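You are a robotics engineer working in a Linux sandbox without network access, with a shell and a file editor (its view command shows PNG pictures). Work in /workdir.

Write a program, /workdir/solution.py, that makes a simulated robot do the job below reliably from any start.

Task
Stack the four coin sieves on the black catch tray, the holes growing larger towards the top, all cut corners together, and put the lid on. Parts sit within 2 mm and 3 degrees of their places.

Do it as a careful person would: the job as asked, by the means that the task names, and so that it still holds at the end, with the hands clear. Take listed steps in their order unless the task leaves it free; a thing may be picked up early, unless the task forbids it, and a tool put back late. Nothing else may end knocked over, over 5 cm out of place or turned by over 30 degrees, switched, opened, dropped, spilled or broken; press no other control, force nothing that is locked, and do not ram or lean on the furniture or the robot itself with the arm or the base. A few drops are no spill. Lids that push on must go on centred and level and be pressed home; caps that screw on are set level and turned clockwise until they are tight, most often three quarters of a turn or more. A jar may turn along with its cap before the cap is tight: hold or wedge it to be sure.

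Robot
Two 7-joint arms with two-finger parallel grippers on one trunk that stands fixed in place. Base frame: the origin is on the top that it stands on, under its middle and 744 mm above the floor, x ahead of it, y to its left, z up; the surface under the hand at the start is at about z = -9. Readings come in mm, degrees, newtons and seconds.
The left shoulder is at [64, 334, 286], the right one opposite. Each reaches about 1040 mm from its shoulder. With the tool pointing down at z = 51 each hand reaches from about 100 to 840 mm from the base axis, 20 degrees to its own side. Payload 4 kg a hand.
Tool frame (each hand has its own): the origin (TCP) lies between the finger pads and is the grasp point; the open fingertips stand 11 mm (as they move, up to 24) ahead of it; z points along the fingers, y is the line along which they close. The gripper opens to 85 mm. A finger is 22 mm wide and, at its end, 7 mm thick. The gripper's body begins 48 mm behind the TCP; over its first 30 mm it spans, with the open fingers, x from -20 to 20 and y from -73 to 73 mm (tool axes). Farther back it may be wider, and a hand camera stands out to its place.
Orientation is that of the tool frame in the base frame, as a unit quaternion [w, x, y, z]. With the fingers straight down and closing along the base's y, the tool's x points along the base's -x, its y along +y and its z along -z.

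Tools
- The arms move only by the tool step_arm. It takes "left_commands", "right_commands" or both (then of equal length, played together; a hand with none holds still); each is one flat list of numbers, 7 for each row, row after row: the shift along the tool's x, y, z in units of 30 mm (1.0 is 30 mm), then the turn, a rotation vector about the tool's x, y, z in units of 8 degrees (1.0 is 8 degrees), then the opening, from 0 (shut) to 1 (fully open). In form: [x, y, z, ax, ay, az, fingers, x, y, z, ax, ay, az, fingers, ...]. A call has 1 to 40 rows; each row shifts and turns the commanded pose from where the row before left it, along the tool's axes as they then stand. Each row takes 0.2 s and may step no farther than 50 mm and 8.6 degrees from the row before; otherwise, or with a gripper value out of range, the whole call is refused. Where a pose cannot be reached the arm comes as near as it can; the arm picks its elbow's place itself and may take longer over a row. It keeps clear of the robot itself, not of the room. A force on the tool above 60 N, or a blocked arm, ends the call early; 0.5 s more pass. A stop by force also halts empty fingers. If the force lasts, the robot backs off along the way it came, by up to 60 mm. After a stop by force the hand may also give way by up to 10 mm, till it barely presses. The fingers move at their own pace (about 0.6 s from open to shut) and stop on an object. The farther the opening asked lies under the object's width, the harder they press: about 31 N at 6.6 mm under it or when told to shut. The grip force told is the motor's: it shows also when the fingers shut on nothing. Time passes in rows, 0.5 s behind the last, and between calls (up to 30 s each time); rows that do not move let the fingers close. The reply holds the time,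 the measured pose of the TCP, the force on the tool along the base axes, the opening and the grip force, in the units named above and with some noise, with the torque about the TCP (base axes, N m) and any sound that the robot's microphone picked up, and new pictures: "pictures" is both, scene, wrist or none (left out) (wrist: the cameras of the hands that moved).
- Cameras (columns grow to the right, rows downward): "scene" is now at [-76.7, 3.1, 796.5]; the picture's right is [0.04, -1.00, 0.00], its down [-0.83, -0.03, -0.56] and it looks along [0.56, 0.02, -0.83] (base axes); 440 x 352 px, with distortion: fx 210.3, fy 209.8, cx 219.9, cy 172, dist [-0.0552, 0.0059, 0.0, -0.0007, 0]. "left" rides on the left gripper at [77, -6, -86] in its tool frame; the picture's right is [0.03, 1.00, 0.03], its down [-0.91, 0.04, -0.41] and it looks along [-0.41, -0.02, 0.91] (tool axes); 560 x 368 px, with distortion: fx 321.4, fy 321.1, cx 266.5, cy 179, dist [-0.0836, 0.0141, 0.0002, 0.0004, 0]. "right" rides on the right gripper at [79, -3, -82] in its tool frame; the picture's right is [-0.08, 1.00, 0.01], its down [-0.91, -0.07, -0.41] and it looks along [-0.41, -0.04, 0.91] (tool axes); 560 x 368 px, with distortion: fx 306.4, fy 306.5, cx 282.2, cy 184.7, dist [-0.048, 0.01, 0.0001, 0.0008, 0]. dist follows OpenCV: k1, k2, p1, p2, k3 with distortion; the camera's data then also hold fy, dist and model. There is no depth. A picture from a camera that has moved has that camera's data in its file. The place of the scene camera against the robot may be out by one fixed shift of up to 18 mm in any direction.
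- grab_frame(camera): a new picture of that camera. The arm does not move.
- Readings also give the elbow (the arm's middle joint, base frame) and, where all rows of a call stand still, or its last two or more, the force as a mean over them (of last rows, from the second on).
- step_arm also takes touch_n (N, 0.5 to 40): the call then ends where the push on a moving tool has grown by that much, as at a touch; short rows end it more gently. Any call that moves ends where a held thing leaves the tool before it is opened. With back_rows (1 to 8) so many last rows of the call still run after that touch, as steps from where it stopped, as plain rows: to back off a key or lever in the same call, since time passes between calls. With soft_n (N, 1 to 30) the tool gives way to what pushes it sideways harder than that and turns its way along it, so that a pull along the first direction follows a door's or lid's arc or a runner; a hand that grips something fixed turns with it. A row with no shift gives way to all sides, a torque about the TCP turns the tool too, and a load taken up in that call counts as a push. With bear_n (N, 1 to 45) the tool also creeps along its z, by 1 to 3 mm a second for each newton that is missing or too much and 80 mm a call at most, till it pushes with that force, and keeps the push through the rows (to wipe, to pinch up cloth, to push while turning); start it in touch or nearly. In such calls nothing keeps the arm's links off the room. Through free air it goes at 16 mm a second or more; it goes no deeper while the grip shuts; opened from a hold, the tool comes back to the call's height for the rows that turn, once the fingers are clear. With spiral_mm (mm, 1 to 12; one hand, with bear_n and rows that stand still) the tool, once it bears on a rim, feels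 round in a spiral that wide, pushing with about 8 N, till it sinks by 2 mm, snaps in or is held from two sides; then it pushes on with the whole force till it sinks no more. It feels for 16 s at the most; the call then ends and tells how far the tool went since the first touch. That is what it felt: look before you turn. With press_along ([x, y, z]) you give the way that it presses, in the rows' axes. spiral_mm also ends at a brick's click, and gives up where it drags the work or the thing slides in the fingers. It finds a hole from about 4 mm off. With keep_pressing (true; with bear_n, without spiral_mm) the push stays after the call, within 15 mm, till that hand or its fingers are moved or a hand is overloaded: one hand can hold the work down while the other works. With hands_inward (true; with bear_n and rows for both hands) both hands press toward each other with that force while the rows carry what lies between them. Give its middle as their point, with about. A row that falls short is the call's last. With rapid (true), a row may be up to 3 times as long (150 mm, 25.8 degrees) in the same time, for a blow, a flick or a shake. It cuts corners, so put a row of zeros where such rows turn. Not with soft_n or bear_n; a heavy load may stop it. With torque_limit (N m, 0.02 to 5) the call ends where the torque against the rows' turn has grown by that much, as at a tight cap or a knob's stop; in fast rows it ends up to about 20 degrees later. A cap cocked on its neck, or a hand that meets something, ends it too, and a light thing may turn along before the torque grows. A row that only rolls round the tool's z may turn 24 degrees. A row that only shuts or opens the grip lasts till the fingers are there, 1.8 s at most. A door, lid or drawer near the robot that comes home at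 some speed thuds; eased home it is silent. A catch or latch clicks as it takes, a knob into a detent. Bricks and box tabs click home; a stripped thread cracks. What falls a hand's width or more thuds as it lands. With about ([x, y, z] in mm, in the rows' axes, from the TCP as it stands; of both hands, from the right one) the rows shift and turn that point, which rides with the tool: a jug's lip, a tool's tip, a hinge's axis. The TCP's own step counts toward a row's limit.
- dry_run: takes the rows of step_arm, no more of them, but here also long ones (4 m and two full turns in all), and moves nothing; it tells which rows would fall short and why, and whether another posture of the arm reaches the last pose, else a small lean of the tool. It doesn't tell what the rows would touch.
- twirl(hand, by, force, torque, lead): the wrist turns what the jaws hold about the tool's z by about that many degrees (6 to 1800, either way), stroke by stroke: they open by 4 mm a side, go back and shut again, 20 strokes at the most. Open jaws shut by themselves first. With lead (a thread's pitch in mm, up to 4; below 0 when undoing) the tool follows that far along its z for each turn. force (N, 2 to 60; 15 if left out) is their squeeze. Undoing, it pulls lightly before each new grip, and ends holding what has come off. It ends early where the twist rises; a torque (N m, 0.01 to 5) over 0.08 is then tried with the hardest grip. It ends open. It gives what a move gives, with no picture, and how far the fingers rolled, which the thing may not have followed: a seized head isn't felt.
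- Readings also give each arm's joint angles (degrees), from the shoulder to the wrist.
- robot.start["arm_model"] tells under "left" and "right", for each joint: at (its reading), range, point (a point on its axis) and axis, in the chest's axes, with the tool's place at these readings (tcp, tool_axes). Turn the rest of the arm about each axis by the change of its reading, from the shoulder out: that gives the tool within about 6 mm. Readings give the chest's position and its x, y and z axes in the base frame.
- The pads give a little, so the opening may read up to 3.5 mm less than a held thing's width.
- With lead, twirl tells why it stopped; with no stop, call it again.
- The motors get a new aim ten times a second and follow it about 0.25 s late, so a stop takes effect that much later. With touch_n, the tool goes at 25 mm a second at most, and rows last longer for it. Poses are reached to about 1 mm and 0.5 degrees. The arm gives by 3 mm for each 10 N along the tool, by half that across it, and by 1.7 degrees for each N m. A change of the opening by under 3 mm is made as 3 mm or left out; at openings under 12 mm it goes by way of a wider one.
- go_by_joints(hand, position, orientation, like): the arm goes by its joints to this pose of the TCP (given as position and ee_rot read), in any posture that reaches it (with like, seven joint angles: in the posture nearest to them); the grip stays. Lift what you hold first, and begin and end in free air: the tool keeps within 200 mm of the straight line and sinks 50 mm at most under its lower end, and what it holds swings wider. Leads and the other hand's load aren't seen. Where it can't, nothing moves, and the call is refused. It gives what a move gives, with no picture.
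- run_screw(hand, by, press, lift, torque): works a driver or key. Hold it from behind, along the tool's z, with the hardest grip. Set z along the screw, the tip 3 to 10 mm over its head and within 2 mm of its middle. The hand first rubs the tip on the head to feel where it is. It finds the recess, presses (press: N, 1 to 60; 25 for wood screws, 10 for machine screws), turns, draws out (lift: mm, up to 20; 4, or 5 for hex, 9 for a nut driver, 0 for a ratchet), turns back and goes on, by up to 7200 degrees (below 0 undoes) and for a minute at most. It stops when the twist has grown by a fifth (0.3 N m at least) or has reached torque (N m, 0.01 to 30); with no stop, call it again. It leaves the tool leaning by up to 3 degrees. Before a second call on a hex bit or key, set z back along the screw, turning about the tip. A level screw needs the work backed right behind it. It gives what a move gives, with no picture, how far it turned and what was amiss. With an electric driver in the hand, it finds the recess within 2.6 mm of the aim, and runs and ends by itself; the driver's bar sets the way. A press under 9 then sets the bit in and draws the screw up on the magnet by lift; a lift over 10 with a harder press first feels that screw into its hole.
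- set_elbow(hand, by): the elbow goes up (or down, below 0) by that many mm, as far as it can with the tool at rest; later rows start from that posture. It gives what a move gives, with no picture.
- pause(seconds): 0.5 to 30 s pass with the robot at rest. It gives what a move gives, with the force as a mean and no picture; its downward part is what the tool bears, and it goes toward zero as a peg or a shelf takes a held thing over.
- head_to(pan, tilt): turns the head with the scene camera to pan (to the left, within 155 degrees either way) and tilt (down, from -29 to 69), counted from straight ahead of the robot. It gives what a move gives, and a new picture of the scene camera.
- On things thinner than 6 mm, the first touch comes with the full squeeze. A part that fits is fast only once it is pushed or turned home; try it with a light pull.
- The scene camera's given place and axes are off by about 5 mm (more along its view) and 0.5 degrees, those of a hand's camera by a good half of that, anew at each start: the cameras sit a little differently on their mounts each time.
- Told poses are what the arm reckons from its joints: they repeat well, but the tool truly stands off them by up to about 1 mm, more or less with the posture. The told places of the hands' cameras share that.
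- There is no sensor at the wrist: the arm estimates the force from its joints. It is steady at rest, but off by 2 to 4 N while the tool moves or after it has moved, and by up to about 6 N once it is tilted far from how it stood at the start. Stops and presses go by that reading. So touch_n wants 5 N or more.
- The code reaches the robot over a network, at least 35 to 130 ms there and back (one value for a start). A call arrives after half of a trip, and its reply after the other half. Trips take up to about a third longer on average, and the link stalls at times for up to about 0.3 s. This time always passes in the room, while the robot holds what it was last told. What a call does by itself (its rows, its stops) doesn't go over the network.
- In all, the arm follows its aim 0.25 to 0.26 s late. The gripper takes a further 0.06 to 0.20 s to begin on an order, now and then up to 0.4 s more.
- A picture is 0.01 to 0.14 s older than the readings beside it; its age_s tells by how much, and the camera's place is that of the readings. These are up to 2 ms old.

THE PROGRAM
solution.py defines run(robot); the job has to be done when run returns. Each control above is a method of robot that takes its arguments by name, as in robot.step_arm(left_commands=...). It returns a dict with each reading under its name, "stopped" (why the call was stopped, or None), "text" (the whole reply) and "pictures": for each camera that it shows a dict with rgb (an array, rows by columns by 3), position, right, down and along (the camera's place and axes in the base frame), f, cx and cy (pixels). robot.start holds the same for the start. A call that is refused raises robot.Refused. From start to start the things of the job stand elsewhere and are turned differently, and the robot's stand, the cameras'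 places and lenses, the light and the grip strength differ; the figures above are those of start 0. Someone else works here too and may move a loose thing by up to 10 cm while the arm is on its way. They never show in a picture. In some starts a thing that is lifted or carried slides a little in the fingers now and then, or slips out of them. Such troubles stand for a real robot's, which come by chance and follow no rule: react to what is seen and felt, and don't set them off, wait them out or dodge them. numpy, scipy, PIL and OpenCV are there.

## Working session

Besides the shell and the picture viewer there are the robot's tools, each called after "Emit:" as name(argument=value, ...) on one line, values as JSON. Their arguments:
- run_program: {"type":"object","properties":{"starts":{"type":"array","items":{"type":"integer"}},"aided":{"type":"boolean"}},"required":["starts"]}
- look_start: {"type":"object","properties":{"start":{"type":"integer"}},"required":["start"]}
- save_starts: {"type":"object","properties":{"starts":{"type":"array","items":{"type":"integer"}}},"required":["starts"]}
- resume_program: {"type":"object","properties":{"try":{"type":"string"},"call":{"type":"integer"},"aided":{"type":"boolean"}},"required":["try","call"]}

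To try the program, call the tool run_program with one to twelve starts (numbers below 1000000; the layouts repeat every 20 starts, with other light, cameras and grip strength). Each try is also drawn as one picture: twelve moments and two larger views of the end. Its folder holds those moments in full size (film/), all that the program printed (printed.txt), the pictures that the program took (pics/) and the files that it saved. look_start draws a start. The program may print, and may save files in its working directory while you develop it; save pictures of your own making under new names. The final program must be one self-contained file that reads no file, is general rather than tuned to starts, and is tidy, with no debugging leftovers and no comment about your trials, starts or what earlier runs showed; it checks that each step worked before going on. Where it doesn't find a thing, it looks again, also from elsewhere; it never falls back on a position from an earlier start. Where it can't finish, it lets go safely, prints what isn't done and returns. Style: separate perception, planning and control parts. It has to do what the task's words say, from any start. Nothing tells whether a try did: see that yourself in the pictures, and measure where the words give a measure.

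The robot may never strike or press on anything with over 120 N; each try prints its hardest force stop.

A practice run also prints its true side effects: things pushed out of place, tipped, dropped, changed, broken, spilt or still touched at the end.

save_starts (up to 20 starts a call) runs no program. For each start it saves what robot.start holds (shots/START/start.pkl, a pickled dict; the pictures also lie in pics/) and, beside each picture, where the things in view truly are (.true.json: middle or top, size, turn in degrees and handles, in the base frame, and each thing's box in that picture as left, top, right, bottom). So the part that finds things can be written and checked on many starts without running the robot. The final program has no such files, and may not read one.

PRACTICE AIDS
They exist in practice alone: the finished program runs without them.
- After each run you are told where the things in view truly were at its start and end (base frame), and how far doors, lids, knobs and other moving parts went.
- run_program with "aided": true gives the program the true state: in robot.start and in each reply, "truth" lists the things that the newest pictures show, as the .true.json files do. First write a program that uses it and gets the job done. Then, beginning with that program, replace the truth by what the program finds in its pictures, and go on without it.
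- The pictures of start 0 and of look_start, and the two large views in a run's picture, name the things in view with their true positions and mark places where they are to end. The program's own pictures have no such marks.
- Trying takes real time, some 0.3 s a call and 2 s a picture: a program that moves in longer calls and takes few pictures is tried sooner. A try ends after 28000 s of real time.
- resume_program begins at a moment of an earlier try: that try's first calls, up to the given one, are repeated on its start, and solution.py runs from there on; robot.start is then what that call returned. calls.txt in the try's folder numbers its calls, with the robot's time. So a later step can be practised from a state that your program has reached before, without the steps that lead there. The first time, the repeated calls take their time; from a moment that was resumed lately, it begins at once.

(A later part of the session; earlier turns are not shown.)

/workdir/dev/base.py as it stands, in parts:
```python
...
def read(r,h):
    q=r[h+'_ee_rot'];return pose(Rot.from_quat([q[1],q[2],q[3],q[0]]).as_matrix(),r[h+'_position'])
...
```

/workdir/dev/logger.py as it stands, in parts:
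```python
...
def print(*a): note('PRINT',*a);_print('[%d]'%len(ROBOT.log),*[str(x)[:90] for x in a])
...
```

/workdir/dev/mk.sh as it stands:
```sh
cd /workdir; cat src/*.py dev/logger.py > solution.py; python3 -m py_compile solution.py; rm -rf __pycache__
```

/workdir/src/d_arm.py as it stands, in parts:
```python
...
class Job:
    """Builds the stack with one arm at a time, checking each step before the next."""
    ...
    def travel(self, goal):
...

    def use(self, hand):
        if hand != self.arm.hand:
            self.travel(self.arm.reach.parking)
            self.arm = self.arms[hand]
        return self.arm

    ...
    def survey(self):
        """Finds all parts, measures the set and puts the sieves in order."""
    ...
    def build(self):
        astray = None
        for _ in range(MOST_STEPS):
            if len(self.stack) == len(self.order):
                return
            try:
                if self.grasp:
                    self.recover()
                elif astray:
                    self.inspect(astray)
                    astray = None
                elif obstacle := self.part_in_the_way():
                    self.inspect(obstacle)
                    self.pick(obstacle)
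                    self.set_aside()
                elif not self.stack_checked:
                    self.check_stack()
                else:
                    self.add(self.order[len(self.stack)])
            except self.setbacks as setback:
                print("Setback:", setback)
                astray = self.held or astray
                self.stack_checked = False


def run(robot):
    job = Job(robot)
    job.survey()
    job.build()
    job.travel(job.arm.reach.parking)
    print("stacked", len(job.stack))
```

```bash
cd /workdir && sed -n 30,400p runs/008_start0/notes.txt | cut -c1-190 | grep -v "travel" | head -120
```

```text
[29]  check_stack/pick/take/look tray r 56.9 [483.6, 125.6, 71.2] 23.5 [ 26  64 -51  62  48  72  63] 
[29]       * follow tray False m0.46 v0.87 s2 c0.62 [522.5 162.5  24.6] yaw 47.1 tilt 0.1 [ 0.29 -3.42 -0.85  0.02  0.05  0.16]
[29] PRINT Setback: the tray is no longer where it was
[32]  check_stack/inspect/look_at/look tray r 59.2 [552.4, 125.3, 140.4] 85.1 [ 18  66 -58  46  35  77  65] 
[32]       * locate tray m0.89 v1.00 s5 c0.96 [519.6 164.3  25.4] yaw 47.0 tilt 0.2
[32]       * mat_edge_by (array([ 0.07, -1.  , -0.  ]), np.float64(-3.0))
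[35]  check_stack/pick/take/look tray r 65.9 [482.5, 125.0, 70.5] 24.4 [ 40  56 -15  62  14  62 -98] 
[35]       * follow tray True m0.70 v0.82 s3 c0.70 [519.7 162.5  25.5] yaw 50.1 tilt 0.0 [-1.26 -1.37  0.13 -0.03  0.03  3.13]
[36]  check_stack/pick/take tray r 68.3 [482.6, 125.0, 30.0] 24.4 [ 40  58 -14  64  14  57 -98] 
[37]  check_stack/pick/take/grip tray r 70.2 [483.4, 126.1, 30.9] 2.9 [ 40  59 -14  64  14  58 -98] 
[38]  check_stack/pick/take tray r 71.9 [482.9, 125.4, 40.8] 2.9 [ 40  58 -14  63  14  59 -98] 
[39]  check_stack  r 73.3 [484.7, 93.8, 42.7] 2.9 [ 37  55 -15  70  15  56 -97] 
[40]  check_stack/lower  r 74.0 [484.5, 93.9, 42.2] 2.9 [ 37  55 -15  70  15  55 -97] 
[41]  check_stack/lower  r 76.2 [484.4, 93.5, 29.4] 2.9 [ 37  56 -14  70  15  54 -97] stopped in row 8 (right hand): the force on the tool changed by as much as 
[41]       * lower True [-0.83  0.28 -1.27 -0.17 -0.19  0.19]
[42]  check_stack/let_go/grip  r 77.2 [485.1, 93.7, 29.2] 24.0 [ 37  56 -14  70  15  54 -97] 
[43]  check_stack/let_go  r 78.4 [484.8, 94.2, 69.0] 24.0 [ 37  53 -15  69  14  59 -97] 
[46]  check_stack/inspect/look_at/look tray r 80.6 [478.3, 159.4, 140.1] 85.1 [  55   56   -6   49   23   78 -104] 
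[46]       * locate tray m0.95 v1.00 s5 c0.96 [522.2 131.7  25.6] yaw 47.3 tilt 0.1
[46]       * mat_edge_by (array([ 0.07, -1.  , -0.  ]), np.float64(30.0))
[49]  add/inspect/look_at/look 17 r 84.6 [274.2, -117.1, 141.0] 85.1 [  56   17   -6  126   27   44 -124] 
[49]       * locate sieve with 17 mm holes m1.00 v1.00 s5 c0.86 [ 317.9 -143.7   25.6] yaw -79.8 tilt 0.2
[52]  add/pick/take/look 17 r 87.7 [370.6, -134.6, 70.1] 23.5 [  28   29   -4  120    5   30 -117] 
[52]       * follow sieve with 17 mm holes True m0.99 v0.85 s5 c0.67 [ 318.1 -144.1   26.4] yaw -79.7 tilt 0.1 [ 0.37  0.2   0.87 -0.04  0.08  0.11]
[53]  add/pick/take 17 r 89.9 [370.6, -133.9, 30.8] 23.5 [  28   35   -5  121    8   23 -120] 
[54]  add/pick/take/grip 17 r 91.0 [370.6, -133.8, 30.6] 2.9 [  28   35   -5  121    8   23 -120] 
[55]  add/pick/take 17 r 92.0 [370.5, -134.3, 42.7] 2.9 [  28   33   -5  121    8   25 -120] 
[56]  add/put_on_stack/look_at_held/look 17 r 92.8 [370.5, -134.3, 42.4] 2.9 [  28   33   -5  121    8   25 -120] 
[56]       * find_held sieve with 17 mm holes m0.86 [ 0.96  0.1   0.55 -0.    0.6   0.25]
[58]  add/put_on_stack/look_at_held/look 17 r 98.9 [498.5, 97.6, 90.4] 2.9 [ 27  57 -37  64  33  67 -16] 
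[58]       * find_held sieve with 17 mm holes m0.96 [-0.24  0.02 -6.42  0.44 -0.86  0.17]
[58]       * follow tray True m1.00 v0.70 s4 c0.96 [521.9 131.3  25.8] yaw 47.4 tilt 0.0 [-0.52 -0.04  0.2  -0.    0.02  0.04]
[60]  add/put_on_stack/lower 17 r 102.1 [482.2, 166.8, 72.6] 2.9 [ 37  64 -36  51  34  72 -18] 
[61]  add/put_on_stack/lower 17 r 104.4 [482.6, 168.1, 62.4] 2.9 [ 37  64 -35  52  34  71 -19] stopped in row 7 (right hand): the force on the tool changed by as much as 
[61]       * lower True [ 0.45  0.07  0.59 -0.14 -0.13 -0.28]
[62]  add/put_on_stack/let_go/grip 17 r 105.5 [482.7, 167.6, 61.9] 24.0 [ 37  64 -35  52  34  71 -19] 
[63]  add/put_on_stack/let_go 17 r 106.8 [482.4, 167.9, 102.0] 24.0 [ 37  62 -35  49  32  76 -18] 
[66]  add/inspect/look_at/look 17 r 110.5 [489.8, 93.8, 167.0] 85.1 [ 24  40 -35  85  35  46 -31] 
[66]       * locate sieve with 17 mm holes m1.00 v1.00 s5 c0.88 [522.  131.4  50.7] yaw 46.9 tilt 0.1
[70]  add/inspect/look_at/look 19 l 122.0 [655.7, 86.0, 152.5] 85.1 [ 34  48  10  64   9  61 -72] 
[70]       * locate sieve with 19 mm holes m0.94 v1.00 s5 c0.93 [684.7 126.5  24.6] yaw 0.8 tilt 1.6
[73]  add/pick/take/look 19 l 125.1 [682.4, 181.0, 68.7] 23.5 [  8  56 -10  60   9  61 -19] 
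[73]       * follow sieve with 19 mm holes True m0.95 v0.86 s4 c0.94 [686.  126.4  25.9] yaw 1.0 tilt 1.4 [ 1.33 -0.16  1.27  0.05  0.25  0.25]
[74]  add/pick/take 19 l 127.3 [684.0, 180.2, 28.5] 23.5 [  9  60  -9  60   9  58 -19] 
[75]  add/pick/take/grip 19 l 128.4 [683.9, 180.4, 28.5] 2.9 [  9  60  -9  60   9  58 -19] 
[76]  add/pick/take 19 l 129.4 [684.2, 180.3, 40.6] 4.4 [  9  59  -9  60   9  59 -19] 
[77]  add/put_on_stack/look_at_held/look 19 l 130.2 [684.0, 180.4, 40.7] 2.9 [  9  59  -9  60   9  59 -19] 
[77]       * find_held sieve with 19 mm holes m1.00 [  2.32   0.23 -10.42   0.51   1.26   0.24]
[79]  add/put_on_stack/look_at_held/look 19 l 133.4 [526.0, 97.6, 125.1] 2.9 [ 28  38   2  87   0  53 -72] 
[79]       * find_held sieve with 19 mm holes m0.98 [-0.22 -0.23 -0.62  0.66  0.17 -0.14]
[79]       * follow sieve with 17 mm holes True m1.00 v0.76 s4 c0.95 [520.  130.3  51.4] yaw 46.9 tilt 0.1 [-2.16  0.72  0.8   0.07  0.08  0.01]
[81]  add/put_on_stack/lower 19 l 136.2 [478.3, 165.8, 102.2] 2.9 [ 23  32   2 104   0  41 -68] 
[82]  add/put_on_stack/lower 19 l 138.3 [478.7, 165.8, 91.6] 2.9 [ 23  33   2 104   0  40 -67] stopped in row 7 (left hand): the force on the tool changed by as much as w
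[82]       * lower True [-0.09  0.3  -0.48  0.11  0.14 -0.14]
[83]  add/put_on_stack/let_go/grip 19 l 139.5 [478.7, 165.7, 91.5] 24.0 [ 23  33   2 104   0  40 -67] 
[84]  add/put_on_stack/let_go 19 l 140.7 [477.7, 165.6, 131.4] 24.0 [ 23  29   2 102   0  46 -67] 
[87]  add/inspect/look_at/look 19 l 143.0 [490.9, 90.1, 204.8] 85.1 [ 46  27   9  92  15  56 -86] 
[87]       * locate sieve with 19 mm holes m0.96 v1.00 s5 c0.93 [518.7 132.1  74.8] yaw 47.1 tilt 0.6
[90]  add/inspect/look_at/look 21 l 146.1 [292.7, 86.7, 152.8] 85.1 [  68   19    8  120   21   46 -116] 
[90]       * locate sieve with 21 mm holes m1.00 v1.00 s5 c0.97 [320.2 127.3  25.2] yaw 13.5 tilt 0.4
[93]  add/pick/take/look 21 l 153.8 [333.0, 74.4, 69.6] 23.5 [ 10  40 -47 117  45  42  79] 
[93]       * follow sieve with 21 mm holes True m0.97 v0.89 s4 c0.91 [321.7 126.8  26. ] yaw 13.5 tilt 0.0 [ 1.31 -0.85  0.79 -0.03  0.01 -0.03]
[94]  add/pick/take 21 l 156.1 [332.6, 75.1, 29.8] 23.5 [ 14  44 -42 118  51  37  74] 
[95]  add/pick/take/grip 21 l 157.1 [332.5, 75.1, 29.7] 2.9 [ 14  44 -41 119  52  36  73] 
[96]  add/pick/take 21 l 158.1 [333.0, 75.1, 41.9] 2.9 [ 13  43 -43 118  50  38  75] 
[97]  add/put_on_stack/look_at_held/look 21 l 158.8 [333.0, 75.0, 41.7] 2.9 [ 13  43 -43 118  50  38  75] 
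[97]       * find_held sieve with 21 mm holes m0.88 [ 1.53  0.19  1.39 -0.46 -0.27  0.16]
[99]  add/put_on_stack/look_at_held/look 21 l 162.8 [569.8, 137.7, 137.0] 2.9 [ -2  48 -43  78  33  67  88] 
[99]       * find_held sieve with 21 mm holes m0.75 [ 0.13  0.05 -0.56 -0.29  0.42  0.01]
[99]       * follow sieve with 19 mm holes True m0.99 v0.52 s4 c0.94 [520.5 131.4  76.6] yaw 46.9 tilt 0.1 [ 0.71 -1.74  1.78 -0.03  0.06 -0.14]
[101]  add/put_on_stack/lower 21 l 165.6 [558.4, 93.2, 116.0] 2.9 [  4  50 -41  77  34  65  83] 
[102]  add/put_on_stack/lower 21 l 167.7 [559.0, 92.4, 106.8] 2.9 [  4  51 -42  77  35  65  82] stopped in row 7 (left hand): the force on the tool changed by as much as w
[102]       * lower True [-0.3  -0.72  1.16  0.08  0.04 -0.1 ]
[103]  add/put_on_stack/let_go/grip 21 l 168.8 [558.9, 92.6, 106.5] 24.0 [  4  51 -42  77  35  65  82] 
[104]  add/put_on_stack/let_go 21 l 170.0 [559.4, 92.7, 146.4] 24.0 [  3  48 -43  75  33  69  84] 
[107]  add/inspect/look_at/look 21 l 172.3 [534.6, 178.9, 230.6] 85.1 [-19  43 -52  75  15  76  91] 
[107]       * locate sieve with 21 mm holes m0.87 v1.00 s5 c0.97 [520.7 130.5 101.8] yaw 47.0 tilt 0.6
[110]  add/inspect/look_at/look 24 l 179.0 [670.0, -91.0, 152.7] 85.1 [ 22  58 -25  46  15  61  21] 
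[110]       * locate sieve with 24 mm holes m1.00 v1.00 s5 c0.91 [ 703.2 -128.    25.9] yaw -179.0 tilt 0.1
[113]  add/pick/take/look 24 l 182.6 [694.3, -74.7, 74.5] 24.4 [ 37  62  -1  48  16  53 -46] 
[113]       * follow sieve with 24 mm holes True m0.99 v0.84 s4 c0.73 [ 703.4 -127.8   26.2] yaw -178.8 tilt 0.0 [-0.23 -0.2   0.28 -0.01 -0.04  0.15]
[114]  add/pick/take 24 l 184.8 [693.5, -73.3, 33.0] 24.4 [ 37  65   0  50  16  49 -47] 
[115]  add/pick/take/grip 24 l 186.0 [693.3, -73.4, 33.3] 2.9 [ 37  65   0  50  16  49 -47] 
[116]  add/pick/take 24 l 187.0 [693.8, -74.1, 45.8] 2.9 [ 37  64   0  50  16  50 -47] 
[117]  add/put_on_stack/look_at_held/look 24 l 187.8 [693.8, -74.0, 45.4] 2.9 [ 37  64   0  50  16  50 -47] 
[117]       * find_held sieve with 24 mm holes m0.91 [-0.6  -0.01  0.01 -0.55 -0.01  0.24]
[119]  add/put_on_stack/look_at_held/look 24 l 193.7 [535.2, 183.7, 169.2] 2.9 [-18  51 -53  75  20  76 102] 
[119]       * find_held sieve with 24 mm holes m0.96 [-0.84  0.32  0.04 -0.16 -0.08  0.04]
[119]       * follow sieve with 21 mm holes True m0.95 v0.75 s5 c0.97 [520.8 130.1 102.3] yaw 47.0 tilt 0.1 [-0.18 -0.3   0.45 -0.02  0.05  0.02]
[121]  add/put_on_stack/lower 24 l 196.5 [567.1, 99.6, 145.6] 2.9 [ -5  57 -50  64  21  77  98] 
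[122]  add/put_on_stack/lower 24 l 198.6 [568.1, 99.8, 135.6] 2.9 [ -5  58 -49  64  22  76  98] stopped in row 7 (left hand): the force on the tool changed by as much as w
[122]       * lower True [ 0.6  -1.07  1.04 -0.06 -0.03  0.09]
[123]  add/put_on_stack/let_go/grip 24 l 200.0 [567.0, 99.7, 135.8] 24.0 [ -5  58 -49  65  22  76  98] 
[124]  add/put_on_stack/let_go 24 l 201.2 [567.7, 99.7, 176.0] 24.0 [ -5  56 -50  61  20  81  98] 
[127]  add/inspect/look_at/look 24 l 203.5 [535.9, 178.3, 256.3] 85.1 [-18  42 -52  72  14  80  91] 
[127]       * locate sieve with 24 mm holes m0.98 v1.00 s5 c0.92 [521.5 130.  127.4] yaw 47.1 tilt 0.4
[130]  add/inspect/look_at/look lid l 207.3 [509.3, -73.5, 128.9] 85.1 [ 13  55 -43  68  19  62  71] 
[130]       * locate lid m1.00 v1.00 s5 c0.83 [ 496.2 -120.9    3. ] yaw -1.2 tilt 0.1
[133]  add/pick/take/look lid l 210.9 [496.4, -120.9, 72.9] 50.4 [ 29  62 -42  60  39  70  98] 
[133]       * follow lid True m1.00 v0.81 s5 c0.36 [ 496.4 -121.1    3.3] yaw -1.2 tilt 0.1 [ 0.2  -0.17  0.34 -0.04 -0.08  0.  ]
[134]  add/pick/take lid l 213.1 [495.6, -120.8, 32.9] 50.4 [ 29  65 -40  62  40  65  97] 
[135]  add/pick/take/grip lid l 214.1 [495.7, -120.5, 33.3] 26.0 [ 29  65 -40  62  40  65  97] 
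[136]  add/pick/take lid l 215.1 [496.5, -121.1, 45.5] 26.0 [ 29  64 -41  61  40  67  97] 
[137]  add/put_on_stack/look_at_held/look lid l 215.8 [496.4, -121.2, 45.0] 26.0 [ 29  64 -41  61  40  67  97] 
[137]       * find_held lid m1.00 [ 0.67  0.19  0.99 -0.45 -0.14 -0.29]
[139]  add/put_on_stack/look_at_held/look lid l 220.1 [579.1, 130.9, 193.1] 26.0 [  2  44 -37  70  26  74  78] 
[139]       * find_held lid m1.00 [-0.    0.48 -0.04  0.14 -0.08  0.18]
[139]       * follow sieve with 24 mm holes True m0.98 v0.55 s3 c-0.69 [521.  130.5 127.9] yaw 47.0 tilt 0.1 [ 0.05  0.73  0.47  0.01 -0.08 -0.09]
[141]  add/put_on_stack/lower lid l 222.7 [521.0, 129.8, 171.0] 26.0 [  1  39 -38  85  25  65  73] 
[142]  add/put_on_stack/lower lid l 224.8 [521.7, 129.5, 160.7] 26.0 [  1  39 -37  86  26  62  73] stopped in row 7 (left hand): the force on the tool changed by as much as w
[142]       * lower True [ 0.45 -0.51  0.54 -0.21 -0.25  0.02]
[143]  add/put_on_stack/let_go/grip lid l 225.7 [521.5, 129.9, 160.4] 50.4 [  1  40 -37  86  25  63  73] 
[144]  add/put_on_stack/let_go lid l 226.9 [520.8, 129.6, 200.5] 50.4 [  0  37 -39  82  23  69  75] 
[147]  add/inspect/look_at/look lid l 229.2 [536.3, 178.2, 259.4] 85.1 [-16  40 -47  72  10  80  94] 
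[147]       * locate lid m1.00 v1.00 s5 c0.74 [522.3 129.6 130.9] yaw 47.0 tilt 0.4
[148] PRINT stacked 6
[148] cpu 14.852768797000001
```

View /workdir/runs/008_start0/film.png

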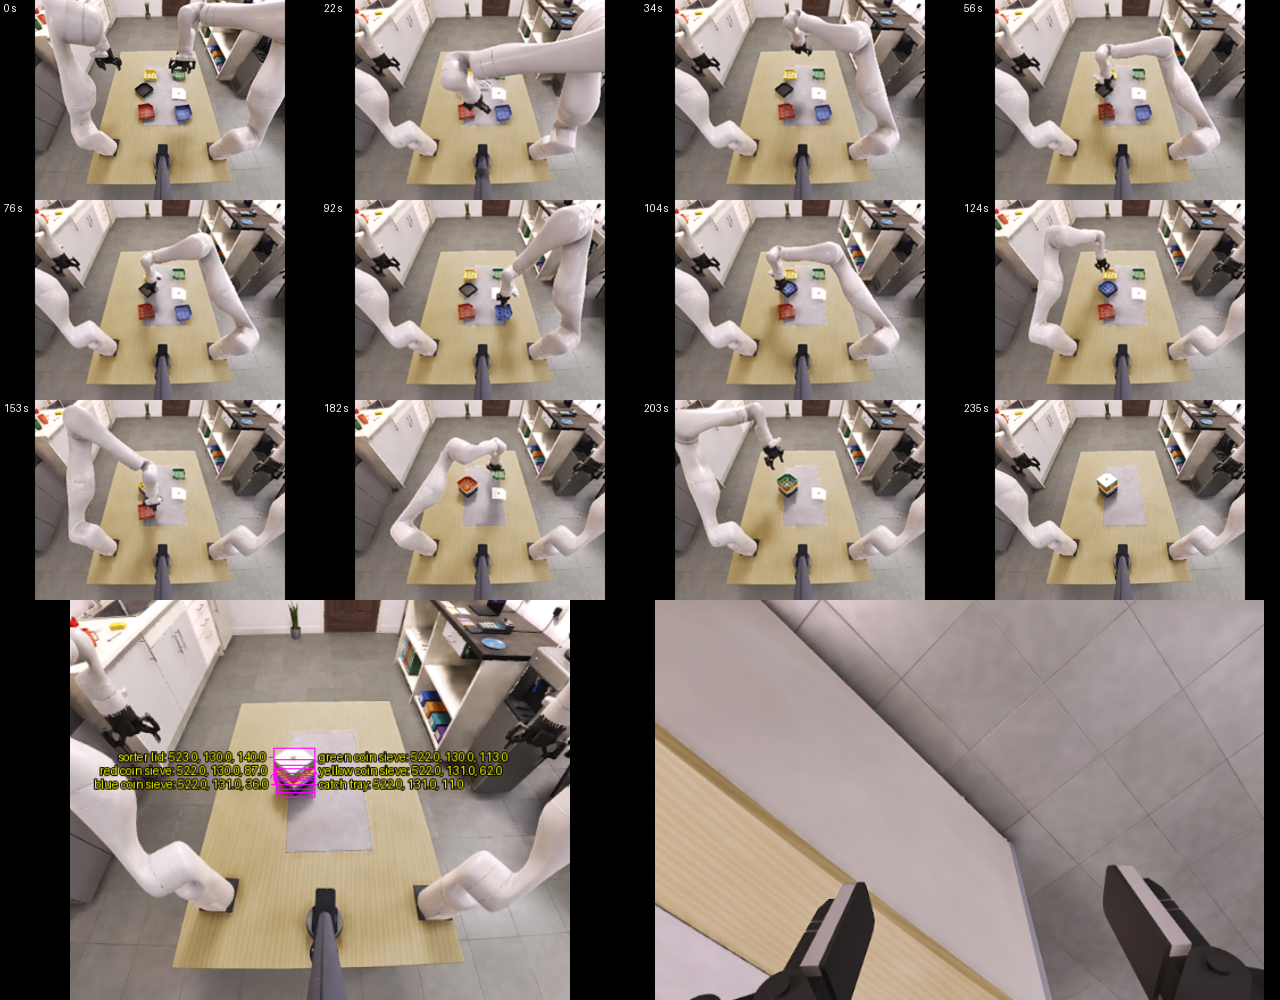

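```bash
cd /workdir && python3 - <<'E'
p='src/d_arm.py';s=open(p).read()
i=s.index("def run(robot):")
s=s[:i].rstrip()+'''

    def finish(self):
        """Puts down what is still held, takes the hand away and tells what is left undone."""
        for step in (self.recover, self.withdraw):
            try:
                step()
            except self.setbacks as setback:
                print("Setback:", setback)
        left = self.order[len(self.stack):]
        if not self.order:
            print("Not done: nothing is stacked, as not all parts were found.")
        elif left:
            print("Not done: still to go on the stack:", ", ".join(map(str, left)))
        else:
            print("Done: the sieves are stacked on the tray and the lid is on.")


def run(robot):
    job = Job(robot)
    job.build()
    job.finish()
'''
s=s.replace('''    def use(self, hand):
        if hand != self.arm.hand:
            self.travel(self.arm.reach.parking)
''','''    def withdraw(self):
        self.travel(self.arm.reach.parking)

    def use(self, hand):
        if hand != self.arm.hand:
            self.withdraw()
''')
s=s.replace('''            if len(self.stack) == len(self.order):
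                return
            try:
                if self.grasp:
''','''            if self.order and self.stack == self.order:
                return
            try:
                if not self.order:
                    self.survey()
                elif self.grasp:
''')
open(p,'w').write(s)
E
cat > dev/score.py <<'E'
import sys,glob,re,os,numpy as np
# judge runs from the true end state, where the run folder has it
for d in sorted(glob.glob('/workdir/runs/%s_*'%sys.argv[1])):
    print(d, os.listdir(d)); break
E
bash dev/mk.sh; python3 dev/score.py 008; cat runs/008_start0/printed.txt
```

```text
/workdir/runs/008_start0 ['film', 'calls.txt', 'solution.py', 'notes.txt', 'printed.txt', 'pics', 'log.pkl', 'film.png']
[29] Setback: the tray is no longer where it was
[148] stacked 6
```

Emit:
run_program(starts=[1,2,3,4,5,6,7,8], aided=true)

```text
start 1: the program ran to its end; ended at 214 s after 140 calls; force stops 0; side effects: none; picture: runs/009_start1/film.png
truly, at the start (base frame, mm): catch tray middle [467.0, -115.0, 12.0], turned -26.0 degrees; blue coin sieve middle [366.0, 178.0, 12.0], turned -63.0 degrees; yellow coin sieve middle [278.0, -7.0, 12.0], turned 118.0 degrees; red coin sieve middle [524.0, 164.0, 12.0], turned -65.0 degrees; green coin sieve middle [715.0, 159.0, 12.0], turned 178.0 degrees; sorter lid middle [643.0, -61.0, 13.0], turned -123.0 degrees; grey desk pad middle [530.0, 34.0, -6.0], turned -3.0 degrees
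truly, at the end (base frame, mm): catch tray middle [469.0, -89.0, 12.0], turned -26.0 degrees; blue coin sieve middle [468.0, -89.0, 37.0], turned -26.0 degrees; yellow coin sieve middle [468.0, -89.0, 62.0], turned -26.0 degrees; red coin sieve middle [467.0, -89.0, 88.0], turned -26.0 degrees; green coin sieve middle [467.0, -89.0, 113.0], turned -26.0 degrees; sorter lid middle [467.0, -89.0, 139.0], turned -27.0 degrees
[140] Done: the sieves are stacked on the tray and the lid is on.

start 2: the program ran to its end; ended at 765 s after 508 calls; force stops 0; side effects: none; picture: runs/009_start2/film.png
truly, at the start (base frame, mm): catch tray middle [450.0, 52.0, 9.0], turned -16.0 degrees; blue coin sieve middle [238.0, -181.0, 10.0], turned 171.0 degrees; yellow coin sieve middle [244.0, 53.0, 10.0], turned 170.0 degrees; red coin sieve middle [582.0, -224.0, 10.0], turned -171.0 degrees; green coin sieve middle [665.0, -77.0, 10.0], turned 55.0 degrees; sorter lid middle [400.0, -285.0, 11.0], turned 145.0 degrees; grey desk pad middle [403.0, -110.0, -8.0], turned 168.0 degrees
truly, at the end (base frame, mm): catch tray middle [446.0, 22.0, 9.0], turned -15.0 degrees; blue coin sieve middle [328.0, -117.0, 10.0], turned 0.0 degrees; yellow coin sieve middle [243.0, 49.0, 10.0], turned 170.0 degrees; red coin sieve middle [581.0, -229.0, 10.0], turned -171.0 degrees; green coin sieve middle [664.0, -82.0, 10.0], turned 55.0 degrees; sorter lid middle [398.0, -290.0, 11.0], turned 145.0 degrees
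[72] Setback: the sieve with 16 mm holes does not go into its seat
[96] Setback: stopped in row 7 (left hand): the held thing left the tool; the commanded pose is now the 
[128] Setback: the sieve with 16 mm holes is not seated
[174] Setback: the sieve with 16 mm holes does not go into its seat
[177] Setback: stopped in row 6 (left hand): the held thing left the tool; the commanded pose is now the 
[216] Setback: the sieve with 16 mm holes is not seated
[254] Setback: the sieve with 16 mm holes is not seated
[292] Setback: the sieve with 16 mm holes is not seated
[342] Setback: the sieve with 16 mm holes is not seated
[371] Setback: stopped in row 5 (right hand): the held thing left the tool; the commanded pose is now the
[410] Setback: the sieve with 16 mm holes is not seated
[456] Setback: the sieve with 16 mm holes does not go into its seat
[497] Setback: the sieve with 16 mm holes does not go into its seat
[508] Not done: still to go on the stack: sieve with 16 mm holes, sieve with 19 mm holes, sieve with 21 mm holes, sieve with 24 mm h

start 3: the program ran to its end; ended at 208 s after 129 calls; force stops 0; side effects: none; picture: runs/009_start3/film.png
truly, at the start (base frame, mm): catch tray middle [583.0, 56.0, 13.0], turned 36.0 degrees; blue coin sieve middle [328.0, -102.0, 13.0], turned -70.0 degrees; yellow coin sieve middle [738.0, 109.0, 13.0], turned -161.0 degrees; red coin sieve middle [280.0, 66.0, 13.0], turned -160.0 degrees; green coin sieve middle [726.0, -142.0, 13.0], turned 26.0 degrees; sorter lid middle [528.0, -142.0, 14.0], turned 23.0 degrees; grey desk pad middle [529.0, -3.0, -5.0], turned -178.0 degrees
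truly, at the end (base frame, mm): catch tray middle [583.0, 56.0, 13.0], turned 36.0 degrees; blue coin sieve middle [584.0, 57.0, 38.0], turned 36.0 degrees; yellow coin sieve middle [584.0, 57.0, 64.0], turned 36.0 degrees; red coin sieve middle [584.0, 57.0, 89.0], turned 36.0 degrees; green coin sieve middle [584.0, 57.0, 115.0], turned 36.0 degrees; sorter lid middle [583.0, 57.0, 141.0], turned 36.0 degrees
[129] Done: the sieves are stacked on the tray and the lid is on.

start 4: the program ran to its end; ended at 199 s after 127 calls; force stops 0; side effects: none; picture: runs/009_start4/film.png
truly, at the start (base frame, mm): catch tray middle [392.0, 108.0, 19.0], turned 68.0 degrees; blue coin sieve middle [213.0, -71.0, 19.0], turned 112.0 degrees; yellow coin sieve middle [610.0, 154.0, 19.0], turned 115.0 degrees; red coin sieve middle [182.0, 71.0, 19.0], turned 17.0 degrees; green coin sieve middle [645.0, -53.0, 19.0], turned -83.0 degrees; sorter lid middle [479.0, -90.0, 20.0], turned 104.0 degrees; grey desk pad middle [415.0, 3.0, 0.0], turned -174.0 degrees
truly, at the end (base frame, mm): catch tray middle [392.0, 108.0, 19.0], turned 68.0 degrees; blue coin sieve middle [393.0, 108.0, 45.0], turned 68.0 degrees; yellow coin sieve middle [392.0, 108.0, 71.0], turned 68.0 degrees; red coin sieve middle [392.0, 108.0, 97.0], turned 68.0 degrees; green coin sieve middle [392.0, 108.0, 123.0], turned 68.0 degrees; sorter lid middle [392.0, 108.0, 150.0], turned 68.0 degrees
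[127] Done: the sieves are stacked on the tray and the lid is on.

start 5: the program ran to its end; ended at 291 s after 157 calls; force stops 0; side effects: none; picture: runs/009_start5/film.png
truly, at the start (base frame, mm): catch tray middle [410.0, -15.0, 14.0], turned -2.0 degrees; blue coin sieve middle [668.0, 151.0, 14.0], turned -92.0 degrees; yellow coin sieve middle [667.0, -110.0, 14.0], turned 87.0 degrees; red coin sieve middle [224.0, -30.0, 14.0], turned 145.0 degrees; green coin sieve middle [203.0, 106.0, 14.0], turned 93.0 degrees; sorter lid middle [413.0, 214.0, 15.0], turned 96.0 degrees; grey desk pad middle [424.0, 51.0, -4.0], turned 0.0 degrees
truly, at the end (base frame, mm): catch tray middle [413.0, -17.0, 14.0], turned 1.0 degrees; blue coin sieve middle [413.0, -17.0, 40.0], turned 1.0 degrees; yellow coin sieve middle [413.0, -17.0, 67.0], turned 1.0 degrees; red coin sieve middle [413.0, -16.0, 93.0], turned 2.0 degrees; green coin sieve middle [413.0, -16.0, 120.0], turned 1.0 degrees; sorter lid middle [413.0, -16.0, 147.0], turned 1.0 degrees
[157] Done: the sieves are stacked on the tray and the lid is on.

start 6: the program ran to its end; ended at 217 s after 129 calls; force stops 0; side effects: none; picture: runs/009_start6/film.png
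truly, at the start (base frame, mm): catch tray middle [445.0, 10.0, 16.0], turned -171.0 degrees; blue coin sieve middle [192.0, 6.0, 16.0], turned -137.0 degrees; yellow coin sieve middle [658.0, 6.0, 16.0], turned 2.0 degrees; red coin sieve middle [239.0, -140.0, 16.0], turned -133.0 degrees; green coin sieve middle [639.0, -252.0, 16.0], turned 26.0 degrees; sorter lid middle [393.0, -215.0, 17.0], turned -153.0 degrees; grey desk pad middle [436.0, -81.0, -2.0], turned 176.0 degrees
truly, at the end (base frame, mm): catch tray middle [445.0, 10.0, 16.0], turned -171.0 degrees; blue coin sieve middle [446.0, 10.0, 41.0], turned -171.0 degrees; yellow coin sieve middle [446.0, 10.0, 66.0], turned -172.0 degrees; red coin sieve middle [447.0, 10.0, 92.0], turned -172.0 degrees; green coin sieve middle [447.0, 10.0, 117.0], turned -172.0 degrees; sorter lid middle [447.0, 10.0, 143.0], turned -172.0 degrees
[129] Done: the sieves are stacked on the tray and the lid is on.

start 7: the program ran to its end; ended at 264 s after 159 calls; force stops 0; side effects: none; picture: runs/009_start7/film.png
truly, at the start (base frame, mm): catch tray middle [478.0, 122.0, 13.0], turned -32.0 degrees; blue coin sieve middle [344.0, -150.0, 13.0], turned 55.0 degrees; yellow coin sieve middle [291.0, 69.0, 13.0], turned -136.0 degrees; red coin sieve middle [765.0, 91.0, 13.0], turned -172.0 degrees; green coin sieve middle [761.0, -123.0, 13.0], turned 125.0 degrees; sorter lid middle [562.0, -106.0, 14.0], turned -112.0 degrees; grey desk pad middle [549.0, -12.0, -5.0], turned -175.0 degrees
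truly, at the end (base frame, mm): catch tray middle [477.0, 121.0, 13.0], turned -32.0 degrees; blue coin sieve middle [477.0, 121.0, 39.0], turned -32.0 degrees; yellow coin sieve middle [477.0, 121.0, 64.0], turned -32.0 degrees; red coin sieve middle [477.0, 120.0, 90.0], turned -32.0 degrees; green coin sieve middle [477.0, 120.0, 115.0], turned -32.0 degrees; sorter lid middle [477.0, 120.0, 141.0], turned -32.0 degrees
[105] Setback: stopped in row 10 (right hand): the held thing left the tool; the commanded pose is now th
[159] Done: the sieves are stacked on the tray and the lid is on.

start 8: the program ran to its end; ended at 243 s after 149 calls; force stops 0; side effects: none; picture: runs/009_start8/film.png
truly, at the start (base frame, mm): catch tray middle [513.0, 96.0, 15.0], turned -84.0 degrees; blue coin sieve middle [263.0, -167.0, 17.0], turned 16.0 degrees; yellow coin sieve middle [750.0, -2.0, 17.0], turned -32.0 degrees; red coin sieve middle [214.0, 37.0, 17.0], turned -136.0 degrees; green coin sieve middle [419.0, -150.0, 17.0], turned -173.0 degrees; sorter lid middle [604.0, -182.0, 18.0], turned -45.0 degrees; grey desk pad middle [455.0, -65.0, -2.0], turned 174.0 degrees
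truly, at the end (base frame, mm): catch tray middle [510.0, 66.0, 17.0], turned -83.0 degrees; blue coin sieve middle [510.0, 66.0, 43.0], turned -83.0 degrees; yellow coin sieve middle [510.0, 65.0, 70.0], turned -83.0 degrees; red coin sieve middle [510.0, 65.0, 96.0], turned -83.0 degrees; green coin sieve middle [510.0, 64.0, 123.0], turned -84.0 degrees; sorter lid middle [510.0, 64.0, 150.0], turned -84.0 degrees
[149] Done: the sieves are stacked on the tray and the lid is on.
```

```bash
cd /workdir && cut -c1-200 runs/009_start2/notes.txt | grep -v "travel" | head -130
```

```text
[1] go_by_joints survey/park  l 7.6 [459.2, 616.1, 246.3] 85.1 [-35  27   0  81   0  71   1] 
[2] go_by_joints survey/park  r 15.5 [461.1, -616.8, 245.9] 85.1 [-34  27   2  81   0  71   1] 
[5]  survey/look_at/look  r 22.1 [238.9, 48.9, 292.0] 85.1 [  65   21  -14   85   20   82 -124] 
[5]       * add_overview sieve with 18 mm holes sieve with 17 mm holes
[8]  survey/look_at/look  r 27.8 [476.8, 48.9, 291.1] 85.1 [ 46  36 -10  60  22  85 -96] 
[8]       * add_overview sieve with 18 mm holes sieve with 17 mm holes tray lid
[11]  survey/look_at/look  r 32.8 [653.6, 16.5, 281.2] 85.1 [ 29  40 -16  58  29  64 -48] 
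[11]       * add_overview sieve with 18 mm holes sieve with 17 mm holes tray lid sieve with 23 mm holes
[14]  survey/look_at/look  r 39.3 [692.4, -213.8, 290.6] 85.1 [  0  37 -22  62  20  66 -22] 
[14]       * add_overview sieve with 18 mm holes sieve with 17 mm holes tray lid sieve with 23 mm holes sieve with 21 mm holes
[14]       * measure_set 114.2 ground -7.9 [18.4, 16.8, 0.0, 0.0, 23.4, 21.0]
[17]  survey/inspect/look_at/look 21 r 44.4 [525.4, -213.6, 157.3] 85.1 [  2  25 -19 110  25  32 -39] 
[17]       * locate sieve with 21 mm holes m1.00 v1.00 s5 c0.95 [ 582.3 -224.3   25.3] yaw -171.7 tilt 0.2
[20]  survey/inspect/look_at/look 23 r 47.4 [607.7, -68.5, 157.8] 85.1 [ 19  39 -17  83  28  47 -48] 
[20]       * locate sieve with 23 mm holes m1.00 v1.00 s5 c0.89 [665.3 -77.9  25.7] yaw 55.2 tilt 0.3
[23]  survey/inspect/look_at/look 18 r 52.4 [187.5, 61.8, 158.1] 85.1 [  72   24  -16  110   31   50 -108] 
[23]       * locate sieve with 18 mm holes m1.00 v1.00 s5 c0.88 [244.   52.1  25.7] yaw 169.9 tilt 0.4
[26]  survey/inspect/look_at/look 17 r 56.0 [215.5, -128.1, 156.6] 85.1 [  64   14   -3  126   17   52 -141] 
[26]       * locate sieve with 17 mm holes m1.00 v1.00 s5 c0.80 [ 238.  -181.2   24.6] yaw 170.5 tilt 0.3
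[26]       * measure_set 114.0 ground -7.2 [19.0, 16.4, 0.0, 0.0, 24.0, 21.2]
[29]  check_stack/inspect/look_at/look tray r 59.8 [427.9, 107.4, 147.9] 85.1 [  57   48   -1   63   16   76 -123] 
[29]       * locate tray m0.83 v1.00 s5 c0.95 [449.8  51.6  23.9] yaw -16.5 tilt 0.1
[29]       * mat_edge_by (array([-0.21, -0.98, -0.  ]), np.float64(-9.0))
[32]  check_stack/pick/take/look tray r 66.0 [502.7, 36.5, 68.0] 23.9 [ 20  56 -39  75  36  61   8] 
[32]       * follow tray True m0.65 v0.81 s2 c0.91 [448.1  49.5  23.6] yaw -19.7 tilt 0.1 [-0.99 -2.45 -0.24 -0.05  0.02 -3.2 ]
[33]  check_stack/pick/take tray r 68.2 [502.3, 35.7, 27.6] 23.9 [ 20  59 -37  76  38  57   7] 
[34]  check_stack/pick/take/grip tray r 69.2 [502.6, 35.6, 27.9] 2.9 [ 20  59 -37  76  38  56   7] 
[35]  check_stack/pick/take tray r 70.2 [502.2, 36.0, 40.5] 2.9 [ 20  58 -37  76  37  58   8] 
[36]  check_stack  r 71.6 [496.4, 3.5, 44.3] 2.9 [ 16  55 -38  83  37  54   8] 
[37]  check_stack/lower  r 72.4 [496.1, 2.9, 44.6] 2.9 [ 16  55 -38  83  37  54   8] 
[38]  check_stack/lower  r 73.8 [496.3, 2.3, 43.9] 2.9 [ 16  55 -37  83  37  54   8] stopped in row 4 (right hand): the force on the tool changed by as much as 
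[38]       * lower False [ 0.28  2.93 13.32  0.57  0.   -0.05]
[39]  check_stack/let_go/grip  r 74.8 [496.4, 2.3, 43.9] 23.9 [ 16  55 -37  83  37  54   8] 
[40]  check_stack/let_go  r 76.0 [496.2, 1.8, 83.6] 23.9 [ 15  51 -39  81  35  58  10] 
[43]  check_stack/inspect/look_at/look tray r 78.6 [425.0, -36.6, 170.6] 85.1 [ -7  35 -55 106  27  41  21] 
[43]       * locate tray m0.86 v1.00 s5 c0.95 [444.8  23.8  22.9] yaw -17.0 tilt 0.2
[43]       * mat_edge_by (array([-0.21, -0.98, -0.  ]), np.float64(18.0))
[47]  add/inspect/look_at/look 16 l 91.5 [207.0, -217.4, 147.6] 85.1 [  85   50    3   61   13   79 -126] 
[47]       * locate sieve with 16 mm holes m1.00 v1.00 s5 c0.82 [ 235.2 -185.2   25.4] yaw 170.6 tilt 0.2
[50]  add/pick/take/look 16 l 97.6 [180.5, -176.5, 70.0] 23.6 [ 54  49 -38  88  35  54  -4] 
[50]       * follow sieve with 16 mm holes True m0.97 v0.91 s4 c0.82 [ 236.3 -184.    26.1] yaw 170.6 tilt 0.1 [-0.84 -1.42  0.69 -0.05 -0.05 -0.05]
[51]  add/pick/take 16 l 99.8 [180.9, -175.9, 30.7] 23.6 [ 56  53 -35  89  37  49  -6] 
[52]  add/pick/take/grip 16 l 101.0 [181.0, -175.8, 30.5] 2.9 [ 55  53 -35  89  37  49  -6] 
[53]  add/pick/take 16 l 102.0 [180.9, -175.8, 41.9] 2.9 [ 55  52 -36  89  36  51  -5] 
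[54]  add/put_on_stack/look_at_held/look 16 l 102.8 [181.0, -176.0, 41.8] 2.9 [ 55  52 -36  89  36  51  -5] 
[54]       * find_held sieve with 16 mm holes m0.80 [ 0.44 -0.69 -0.16 -0.5  -0.17  0.1 ]
[56]  add/put_on_stack/look_at_held/look 16 l 109.7 [471.8, -4.5, 88.4] 3.2 [  42   42    4   85   -3   51 -109] 
[56]       * find_held sieve with 16 mm holes m0.85 [ -0.16   1.61 -16.12   0.58  -3.97   0.12]
[56]       * follow tray True m0.83 v0.62 s2 c0.00 [445.3  23.9  22.8] yaw -16.4 tilt 0.0 [ 0.45  0.21 -0.13 -0.03  0.02  0.6 ]
[58]  add/put_on_stack/lower 16 l 112.7 [498.3, 7.5, 77.0] 3.2 [  37   47    3   78   -5   58 -105] 
[59]  add/put_on_stack/lower 16 l 114.7 [499.5, 6.1, 69.4] 2.9 [  37   48    3   78   -5   56 -105] stopped in row 7 (left hand): the force on the tool changed by as much as w
[59]       * lower False [ 0.75 -0.81  2.98 -0.2  -0.49 -0.  ]
[60]  add/put_on_stack 16 l 116.1 [498.7, 7.9, 99.6] 3.2 [  37   45    4   76   -5   61 -105] 
[62]  add/put_on_stack/look_at_held/look 16 l 118.3 [415.1, 13.3, 87.6] 3.2 [  45   37    5   97   -4   45 -111] 
[62]       * find_held sieve with 16 mm holes m0.88 [-0.08  0.46  1.34 -0.03  1.07  0.04]
[62]       * follow tray True m0.77 v0.63 s3 c0.88 [445.1  19.9  23. ] yaw -14.6 tilt 0.0 [ 0.99 -3.84  0.17 -0.01  0.    1.8 ]
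[64]  add/put_on_stack/lower 16 l 121.4 [498.6, 3.9, 77.7] 3.2 [  38   47    5   79   -6   57 -106] 
[65]  add/put_on_stack/lower 16 l 122.9 [498.5, 4.1, 74.9] 2.9 [  39   47    5   79   -6   56 -106] stopped in row 5 (left hand): the force on the tool changed by as much as w
[65]       * lower False [-0.62 -0.24  9.23  0.21  0.14 -0.06]
[66]  add/put_on_stack 16 l 124.1 [498.8, 5.1, 100.5] 2.9 [  38   45    5   78   -6   59 -106] 
[68]  add/put_on_stack/look_at_held/look 16 l 126.0 [454.0, 0.6, 117.4] 2.9 [  44   38    6   88   -4   53 -109] 
[68]       * find_held sieve with 16 mm holes m0.89 [-0.17 -0.32  2.64 -0.95  2.65  0.12]
[68]       * follow tray True m0.84 v0.57 s3 c0.96 [444.2  21.1  22.9] yaw -15.2 tilt 0.0 [-1.22  0.84 -0.09  0.    0.01 -0.6 ]
[70]  add/put_on_stack/lower 16 l 128.6 [497.2, 5.3, 77.6] 2.9 [  40   45    6   82   -5   53 -106] 
[71]  add/put_on_stack/lower 16 l 130.5 [497.2, 5.0, 69.7] 2.9 [  40   46    7   83   -5   51 -106] stopped in row 7 (left hand): the force on the tool changed by as much as w
[71]       * lower False [-0.25  0.31  3.93  0.03 -0.12 -0.34]
[72]  add/put_on_stack 16 l 131.8 [496.9, 4.2, 99.3] 2.9 [  41   43    7   81   -5   55 -107] 
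[72] PRINT Setback: the sieve with 16 mm holes does not go into its seat
[73]  recover  l 132.6 [496.8, 4.4, 99.3] 2.9 [  41   43    7   81   -5   55 -107] 
[76]  recover/set_aside/lower  l 137.8 [207.4, -213.6, 53.2] 2.9 [ 69  50  -9  78  10  52 -82] 
[77]  recover/set_aside/lower  l 139.8 [207.3, -213.8, 44.9] 2.9 [ 70  50  -9  79  10  51 -82] stopped in row 7 (left hand): the force on the tool changed by as much as w
[77]       * lower True [ 0.35  0.71  2.54 -0.11  0.16  0.03]
[78]  recover/set_aside/let_go/grip  l 140.9 [207.2, -213.7, 44.8] 23.9 [ 70  50  -9  79  10  51 -82] 
[79]  recover/set_aside/let_go  l 142.1 [206.3, -214.7, 85.1] 23.9 [ 70  47  -9  77  10  55 -82] 
[82]  inspect/look_at/look 16 l 144.5 [163.4, -167.7, 151.8] 85.1 [  90   35    1   91   23   55 -103] 
[82]       * locate sieve with 16 mm holes m1.00 v1.00 s5 c0.76 [ 208.7 -158.3   25.4] yaw -90.3 tilt 0.1
[85]  check_stack/inspect/look_at/look tray l 148.2 [399.4, 10.9, 146.2] 85.1 [ 56  25   3 111  25  34 -72] 
[85]       * locate tray m0.84 v1.00 s5 c0.95 [443.9  22.9  23.2] yaw -15.6 tilt 0.2
[85]       * mat_edge_by (array([-0.21, -0.98, -0.  ]), np.float64(21.0))
[88]  add/inspect/look_at/look 16 l 152.1 [162.7, -167.9, 148.0] 85.1 [  90   35    1   90   22   55 -102] 
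[88]       * locate sieve with 16 mm holes m1.00 v1.00 s5 c0.85 [ 208.8 -158.    25.3] yaw -90.4 tilt 0.0
[91]  add/pick/take/look 16 l 159.1 [208.8, -213.2, 69.4] 23.9 [ 50  58 -49  77  45  64  74] 
[91]       * follow sieve with 16 mm holes True m0.98 v0.82 s5 c0.95 [ 209.5 -158.6   26.3] yaw -90.3 tilt 0.1 [0.53 0.73 0.99 0.11 0.05 0.09]
[92]  add/pick/take 16 l 161.4 [208.2, -213.4, 29.5] 23.9 [ 51  61 -47  79  48  60  73] 
[93]  add/pick/take/grip 16 l 162.6 [208.4, -213.3, 29.1] 2.9 [ 51  61 -47  79  48  60  72] 
[94]  add/pick/take 16 l 163.6 [207.9, -212.9, 42.1] 2.9 [ 51  60 -47  78  47  61  73] 
[95]  add/put_on_stack/look_at_held/look 16 l 164.4 [207.6, -213.0, 41.6] 2.9 [ 51  60 -47  78  47  61  73] 
[95]       * find_held sieve with 16 mm holes m0.79 [0.5  0.78 1.11 0.96 0.58 0.28]
[96] PRINT Setback: stopped in row 7 (left hand): the held thing left the tool; the commanded pose is now the measured one
[97]  recover  l 167.4 [320.3, -110.3, 88.1] 0.0 [ 33  49 -45  89  40  57  57] 
[98]  recover/let_go/grip  l 168.4 [320.3, -110.3, 88.1] 23.9 [ 33  49 -45  89  40  57  57] 
[99]  recover/let_go  l 169.6 [319.7, -110.0, 128.4] 23.9 [ 32  46 -47  87  37  62  59] 
[102]  inspect/look_at/look 16 l 172.1 [320.4, -25.9, 207.6] 85.1 [  2  40 -63  95  18  61  73] 
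[102]       * locate sieve with 16 mm holes m1.00 v1.00 s5 c0.91 [ 255.1 -111.1   25.5] yaw -73.8 tilt 0.1
[105]  inspect/look_at/look 16 l 177.5 [214.5, -89.7, 148.2] 85.1 [ 74  21  -3 117  28  28 -61] 
[105]       * locate sieve with 16 mm holes m1.00 v1.00 s5 c0.79 [ 254.1 -110.5   25.6] yaw -73.9 tilt 0.1
[108]  check_stack/inspect/look_at/look tray l 180.8 [398.7, 13.7, 145.6] 85.1 [ 59  25   8 111  20  33 -68] 
[108]       * locate tray m0.81 v1.00 s5 c0.95 [443.9  23.1  23.1] yaw -15.6 tilt 0.2
[108]       * mat_edge_by (array([-0.21, -0.98, -0.  ]), np.float64(21.0))
[111]  add/inspect/look_at/look 16 l 184.6 [208.1, -120.0, 148.2] 85.1 [ 89  30   7 100  20  48 -96] 
[111]       * locate sieve with 16 mm holes m1.00 v1.00 s5 c0.77 [ 253.8 -110.8   25.5] yaw -73.9 tilt 0.1
[114]  add/pick/take/look 16 l 188.5 [307.5, -94.7, 70.1] 23.6 [ 45  43 -22  94  21  46  -4] 
[114]       * follow sieve with 16 mm holes True m0.99 v0.86 s5 c0.56 [ 254.4 -110.6   26.2] yaw -73.8 tilt 0.1 [-0.05  0.63  0.65 -0.04  0.09  0.08]
[115]  add/pick/take 16 l 190.8 [306.1, -95.7, 30.0] 23.6 [ 46  47 -20  96  23  41  -5] 
[116]  add/pick/take/grip 16 l 192.0 [306.6, -95.3, 29.8] 2.9 [ 46  47 -20  96  23  41  -5] 
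[117]  add/pick/take 16 l 193.0 [307.5, -96.1, 42.5] 2.9 [ 46  45 -21  95  22  42  -5] 
[118]  add/put_on_stack/look_at_held/look 16 l 193.8 [307.1, -95.9, 42.0] 2.9 [ 46  45 -21  95  22  42  -5] 
[118]       * find_held sieve with 16 mm holes m0.85 [-0.45  0.07  0.01  0.35 -0.45  0.1 ]
[120]  add/put_on_stack/look_at_held/look 16 l 197.6 [388.8, -28.5, 87.6] 2.9 [ 41  38  -8  95   6  46 -37] 
[120]       * find_held sieve with 16 mm holes m0.91 [ 0.04 -0.22 -0.12  0.05  0.28 -0.01]
[120]       * follow tray True m0.76 v0.76 s4 c0.90 [444.   21.6  23.1] yaw -15.6 tilt 0.0 [ 0.48 -1.38  0.02  0.02  0.02 -0.06]
[122]  add/put_on_stack/lower 16 l 200.7 [459.0, 74.7, 64.8] 2.9 [ 26  39  -8  99   7  41 -23] 
[123]  add/put_on_stack/lower 16 l 202.8 [459.6, 75.4, 54.5] 2.9 [ 26  40  -8  99   7  39 -22] stopped in row 7 (left hand): the force on the tool changed by as much as w
[123]       * lower True [ 0.    0.4   0.98 -0.18 -0.14 -0.01]
[124]  add/put_on_stack/let_go/grip 16 l 203.8 [459.2, 74.2, 54.3] 23.9 [ 26  40  -8  99   7  39 -23] 
[125]  add/put_on_stack/let_go 16 l 205.0 [458.9, 74.8, 94.4] 23.9 [ 26  36  -9  98   6  45 -22] 
[128]  add/inspect/look_at/look 16 l 207.4 [398.1, 28.0, 173.1] 85.1 [ 46  18  -1 115  19  30 -43] 
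[128]       * locate sieve with 16 mm holes m1.00 v1.00 s5 c0.85 [444.8  25.6  50. ] yaw -15.6 tilt 4.2
[128] PRINT Setback: the sieve with 16 mm holes is not seated
[131]  inspect/look_at/look 16 l 209.4 [398.9, 32.1, 173.0] 85.1 [ 45  18  -1 115  18  30 -42] 
[131]       * locate sieve with 16 mm holes m1.00 v1.00 s5 c0.83 [444.8  25.5  50. ] yaw -15.6 tilt 4.2
[134]  pick/take/look 16 l 211.8 [431.0, -24.7, 98.1] 23.9 [ 34  39 -10  91   3  47 -29] 
[134]       * follow sieve with 16 mm holes True m0.95 v0.85 s5 c0.93 [444.5  25.7  50.9] yaw -15.6 tilt 4.3 [-0.29  0.02  0.94 -0.07 -0.01 -0.01]
[135]  pick/take 16 l 214.0 [430.0, -27.4, 57.7] 23.9 [ 35  43 -10  92   4  42 -30] 
[136]  pick/take/grip 16 l 215.2 [430.6, -27.3, 58.7] 2.9 [ 35  43 -10  92   4  42 -30] 
[137]  pick/take 16 l 216.3 [430.5, -27.3, 70.3] 2.9 [ 35  42 -10  92   4  43 -29] 
[140]  set_aside/lower  l 221.3 [208.9, -197.2, 41.1] 2.9 [ 67  49 -12  83  12  48 -38] 
[141]  set_aside/lower  l 222.9 [209.1, -197.0, 36.1] 2.9 [ 67  50 -12  83  12  48 -38] stopped in row 5 (left hand): the force on the tool changed by as much as w
[141]       * lower True [ 0.24  0.1   5.63  0.12  0.3  -0.03]
[142]  set_aside/let_go/grip  l 223.9 [209.0, -197.0, 36.1] 23.9 [ 67  50 -12  83  13  47 -39] 
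```

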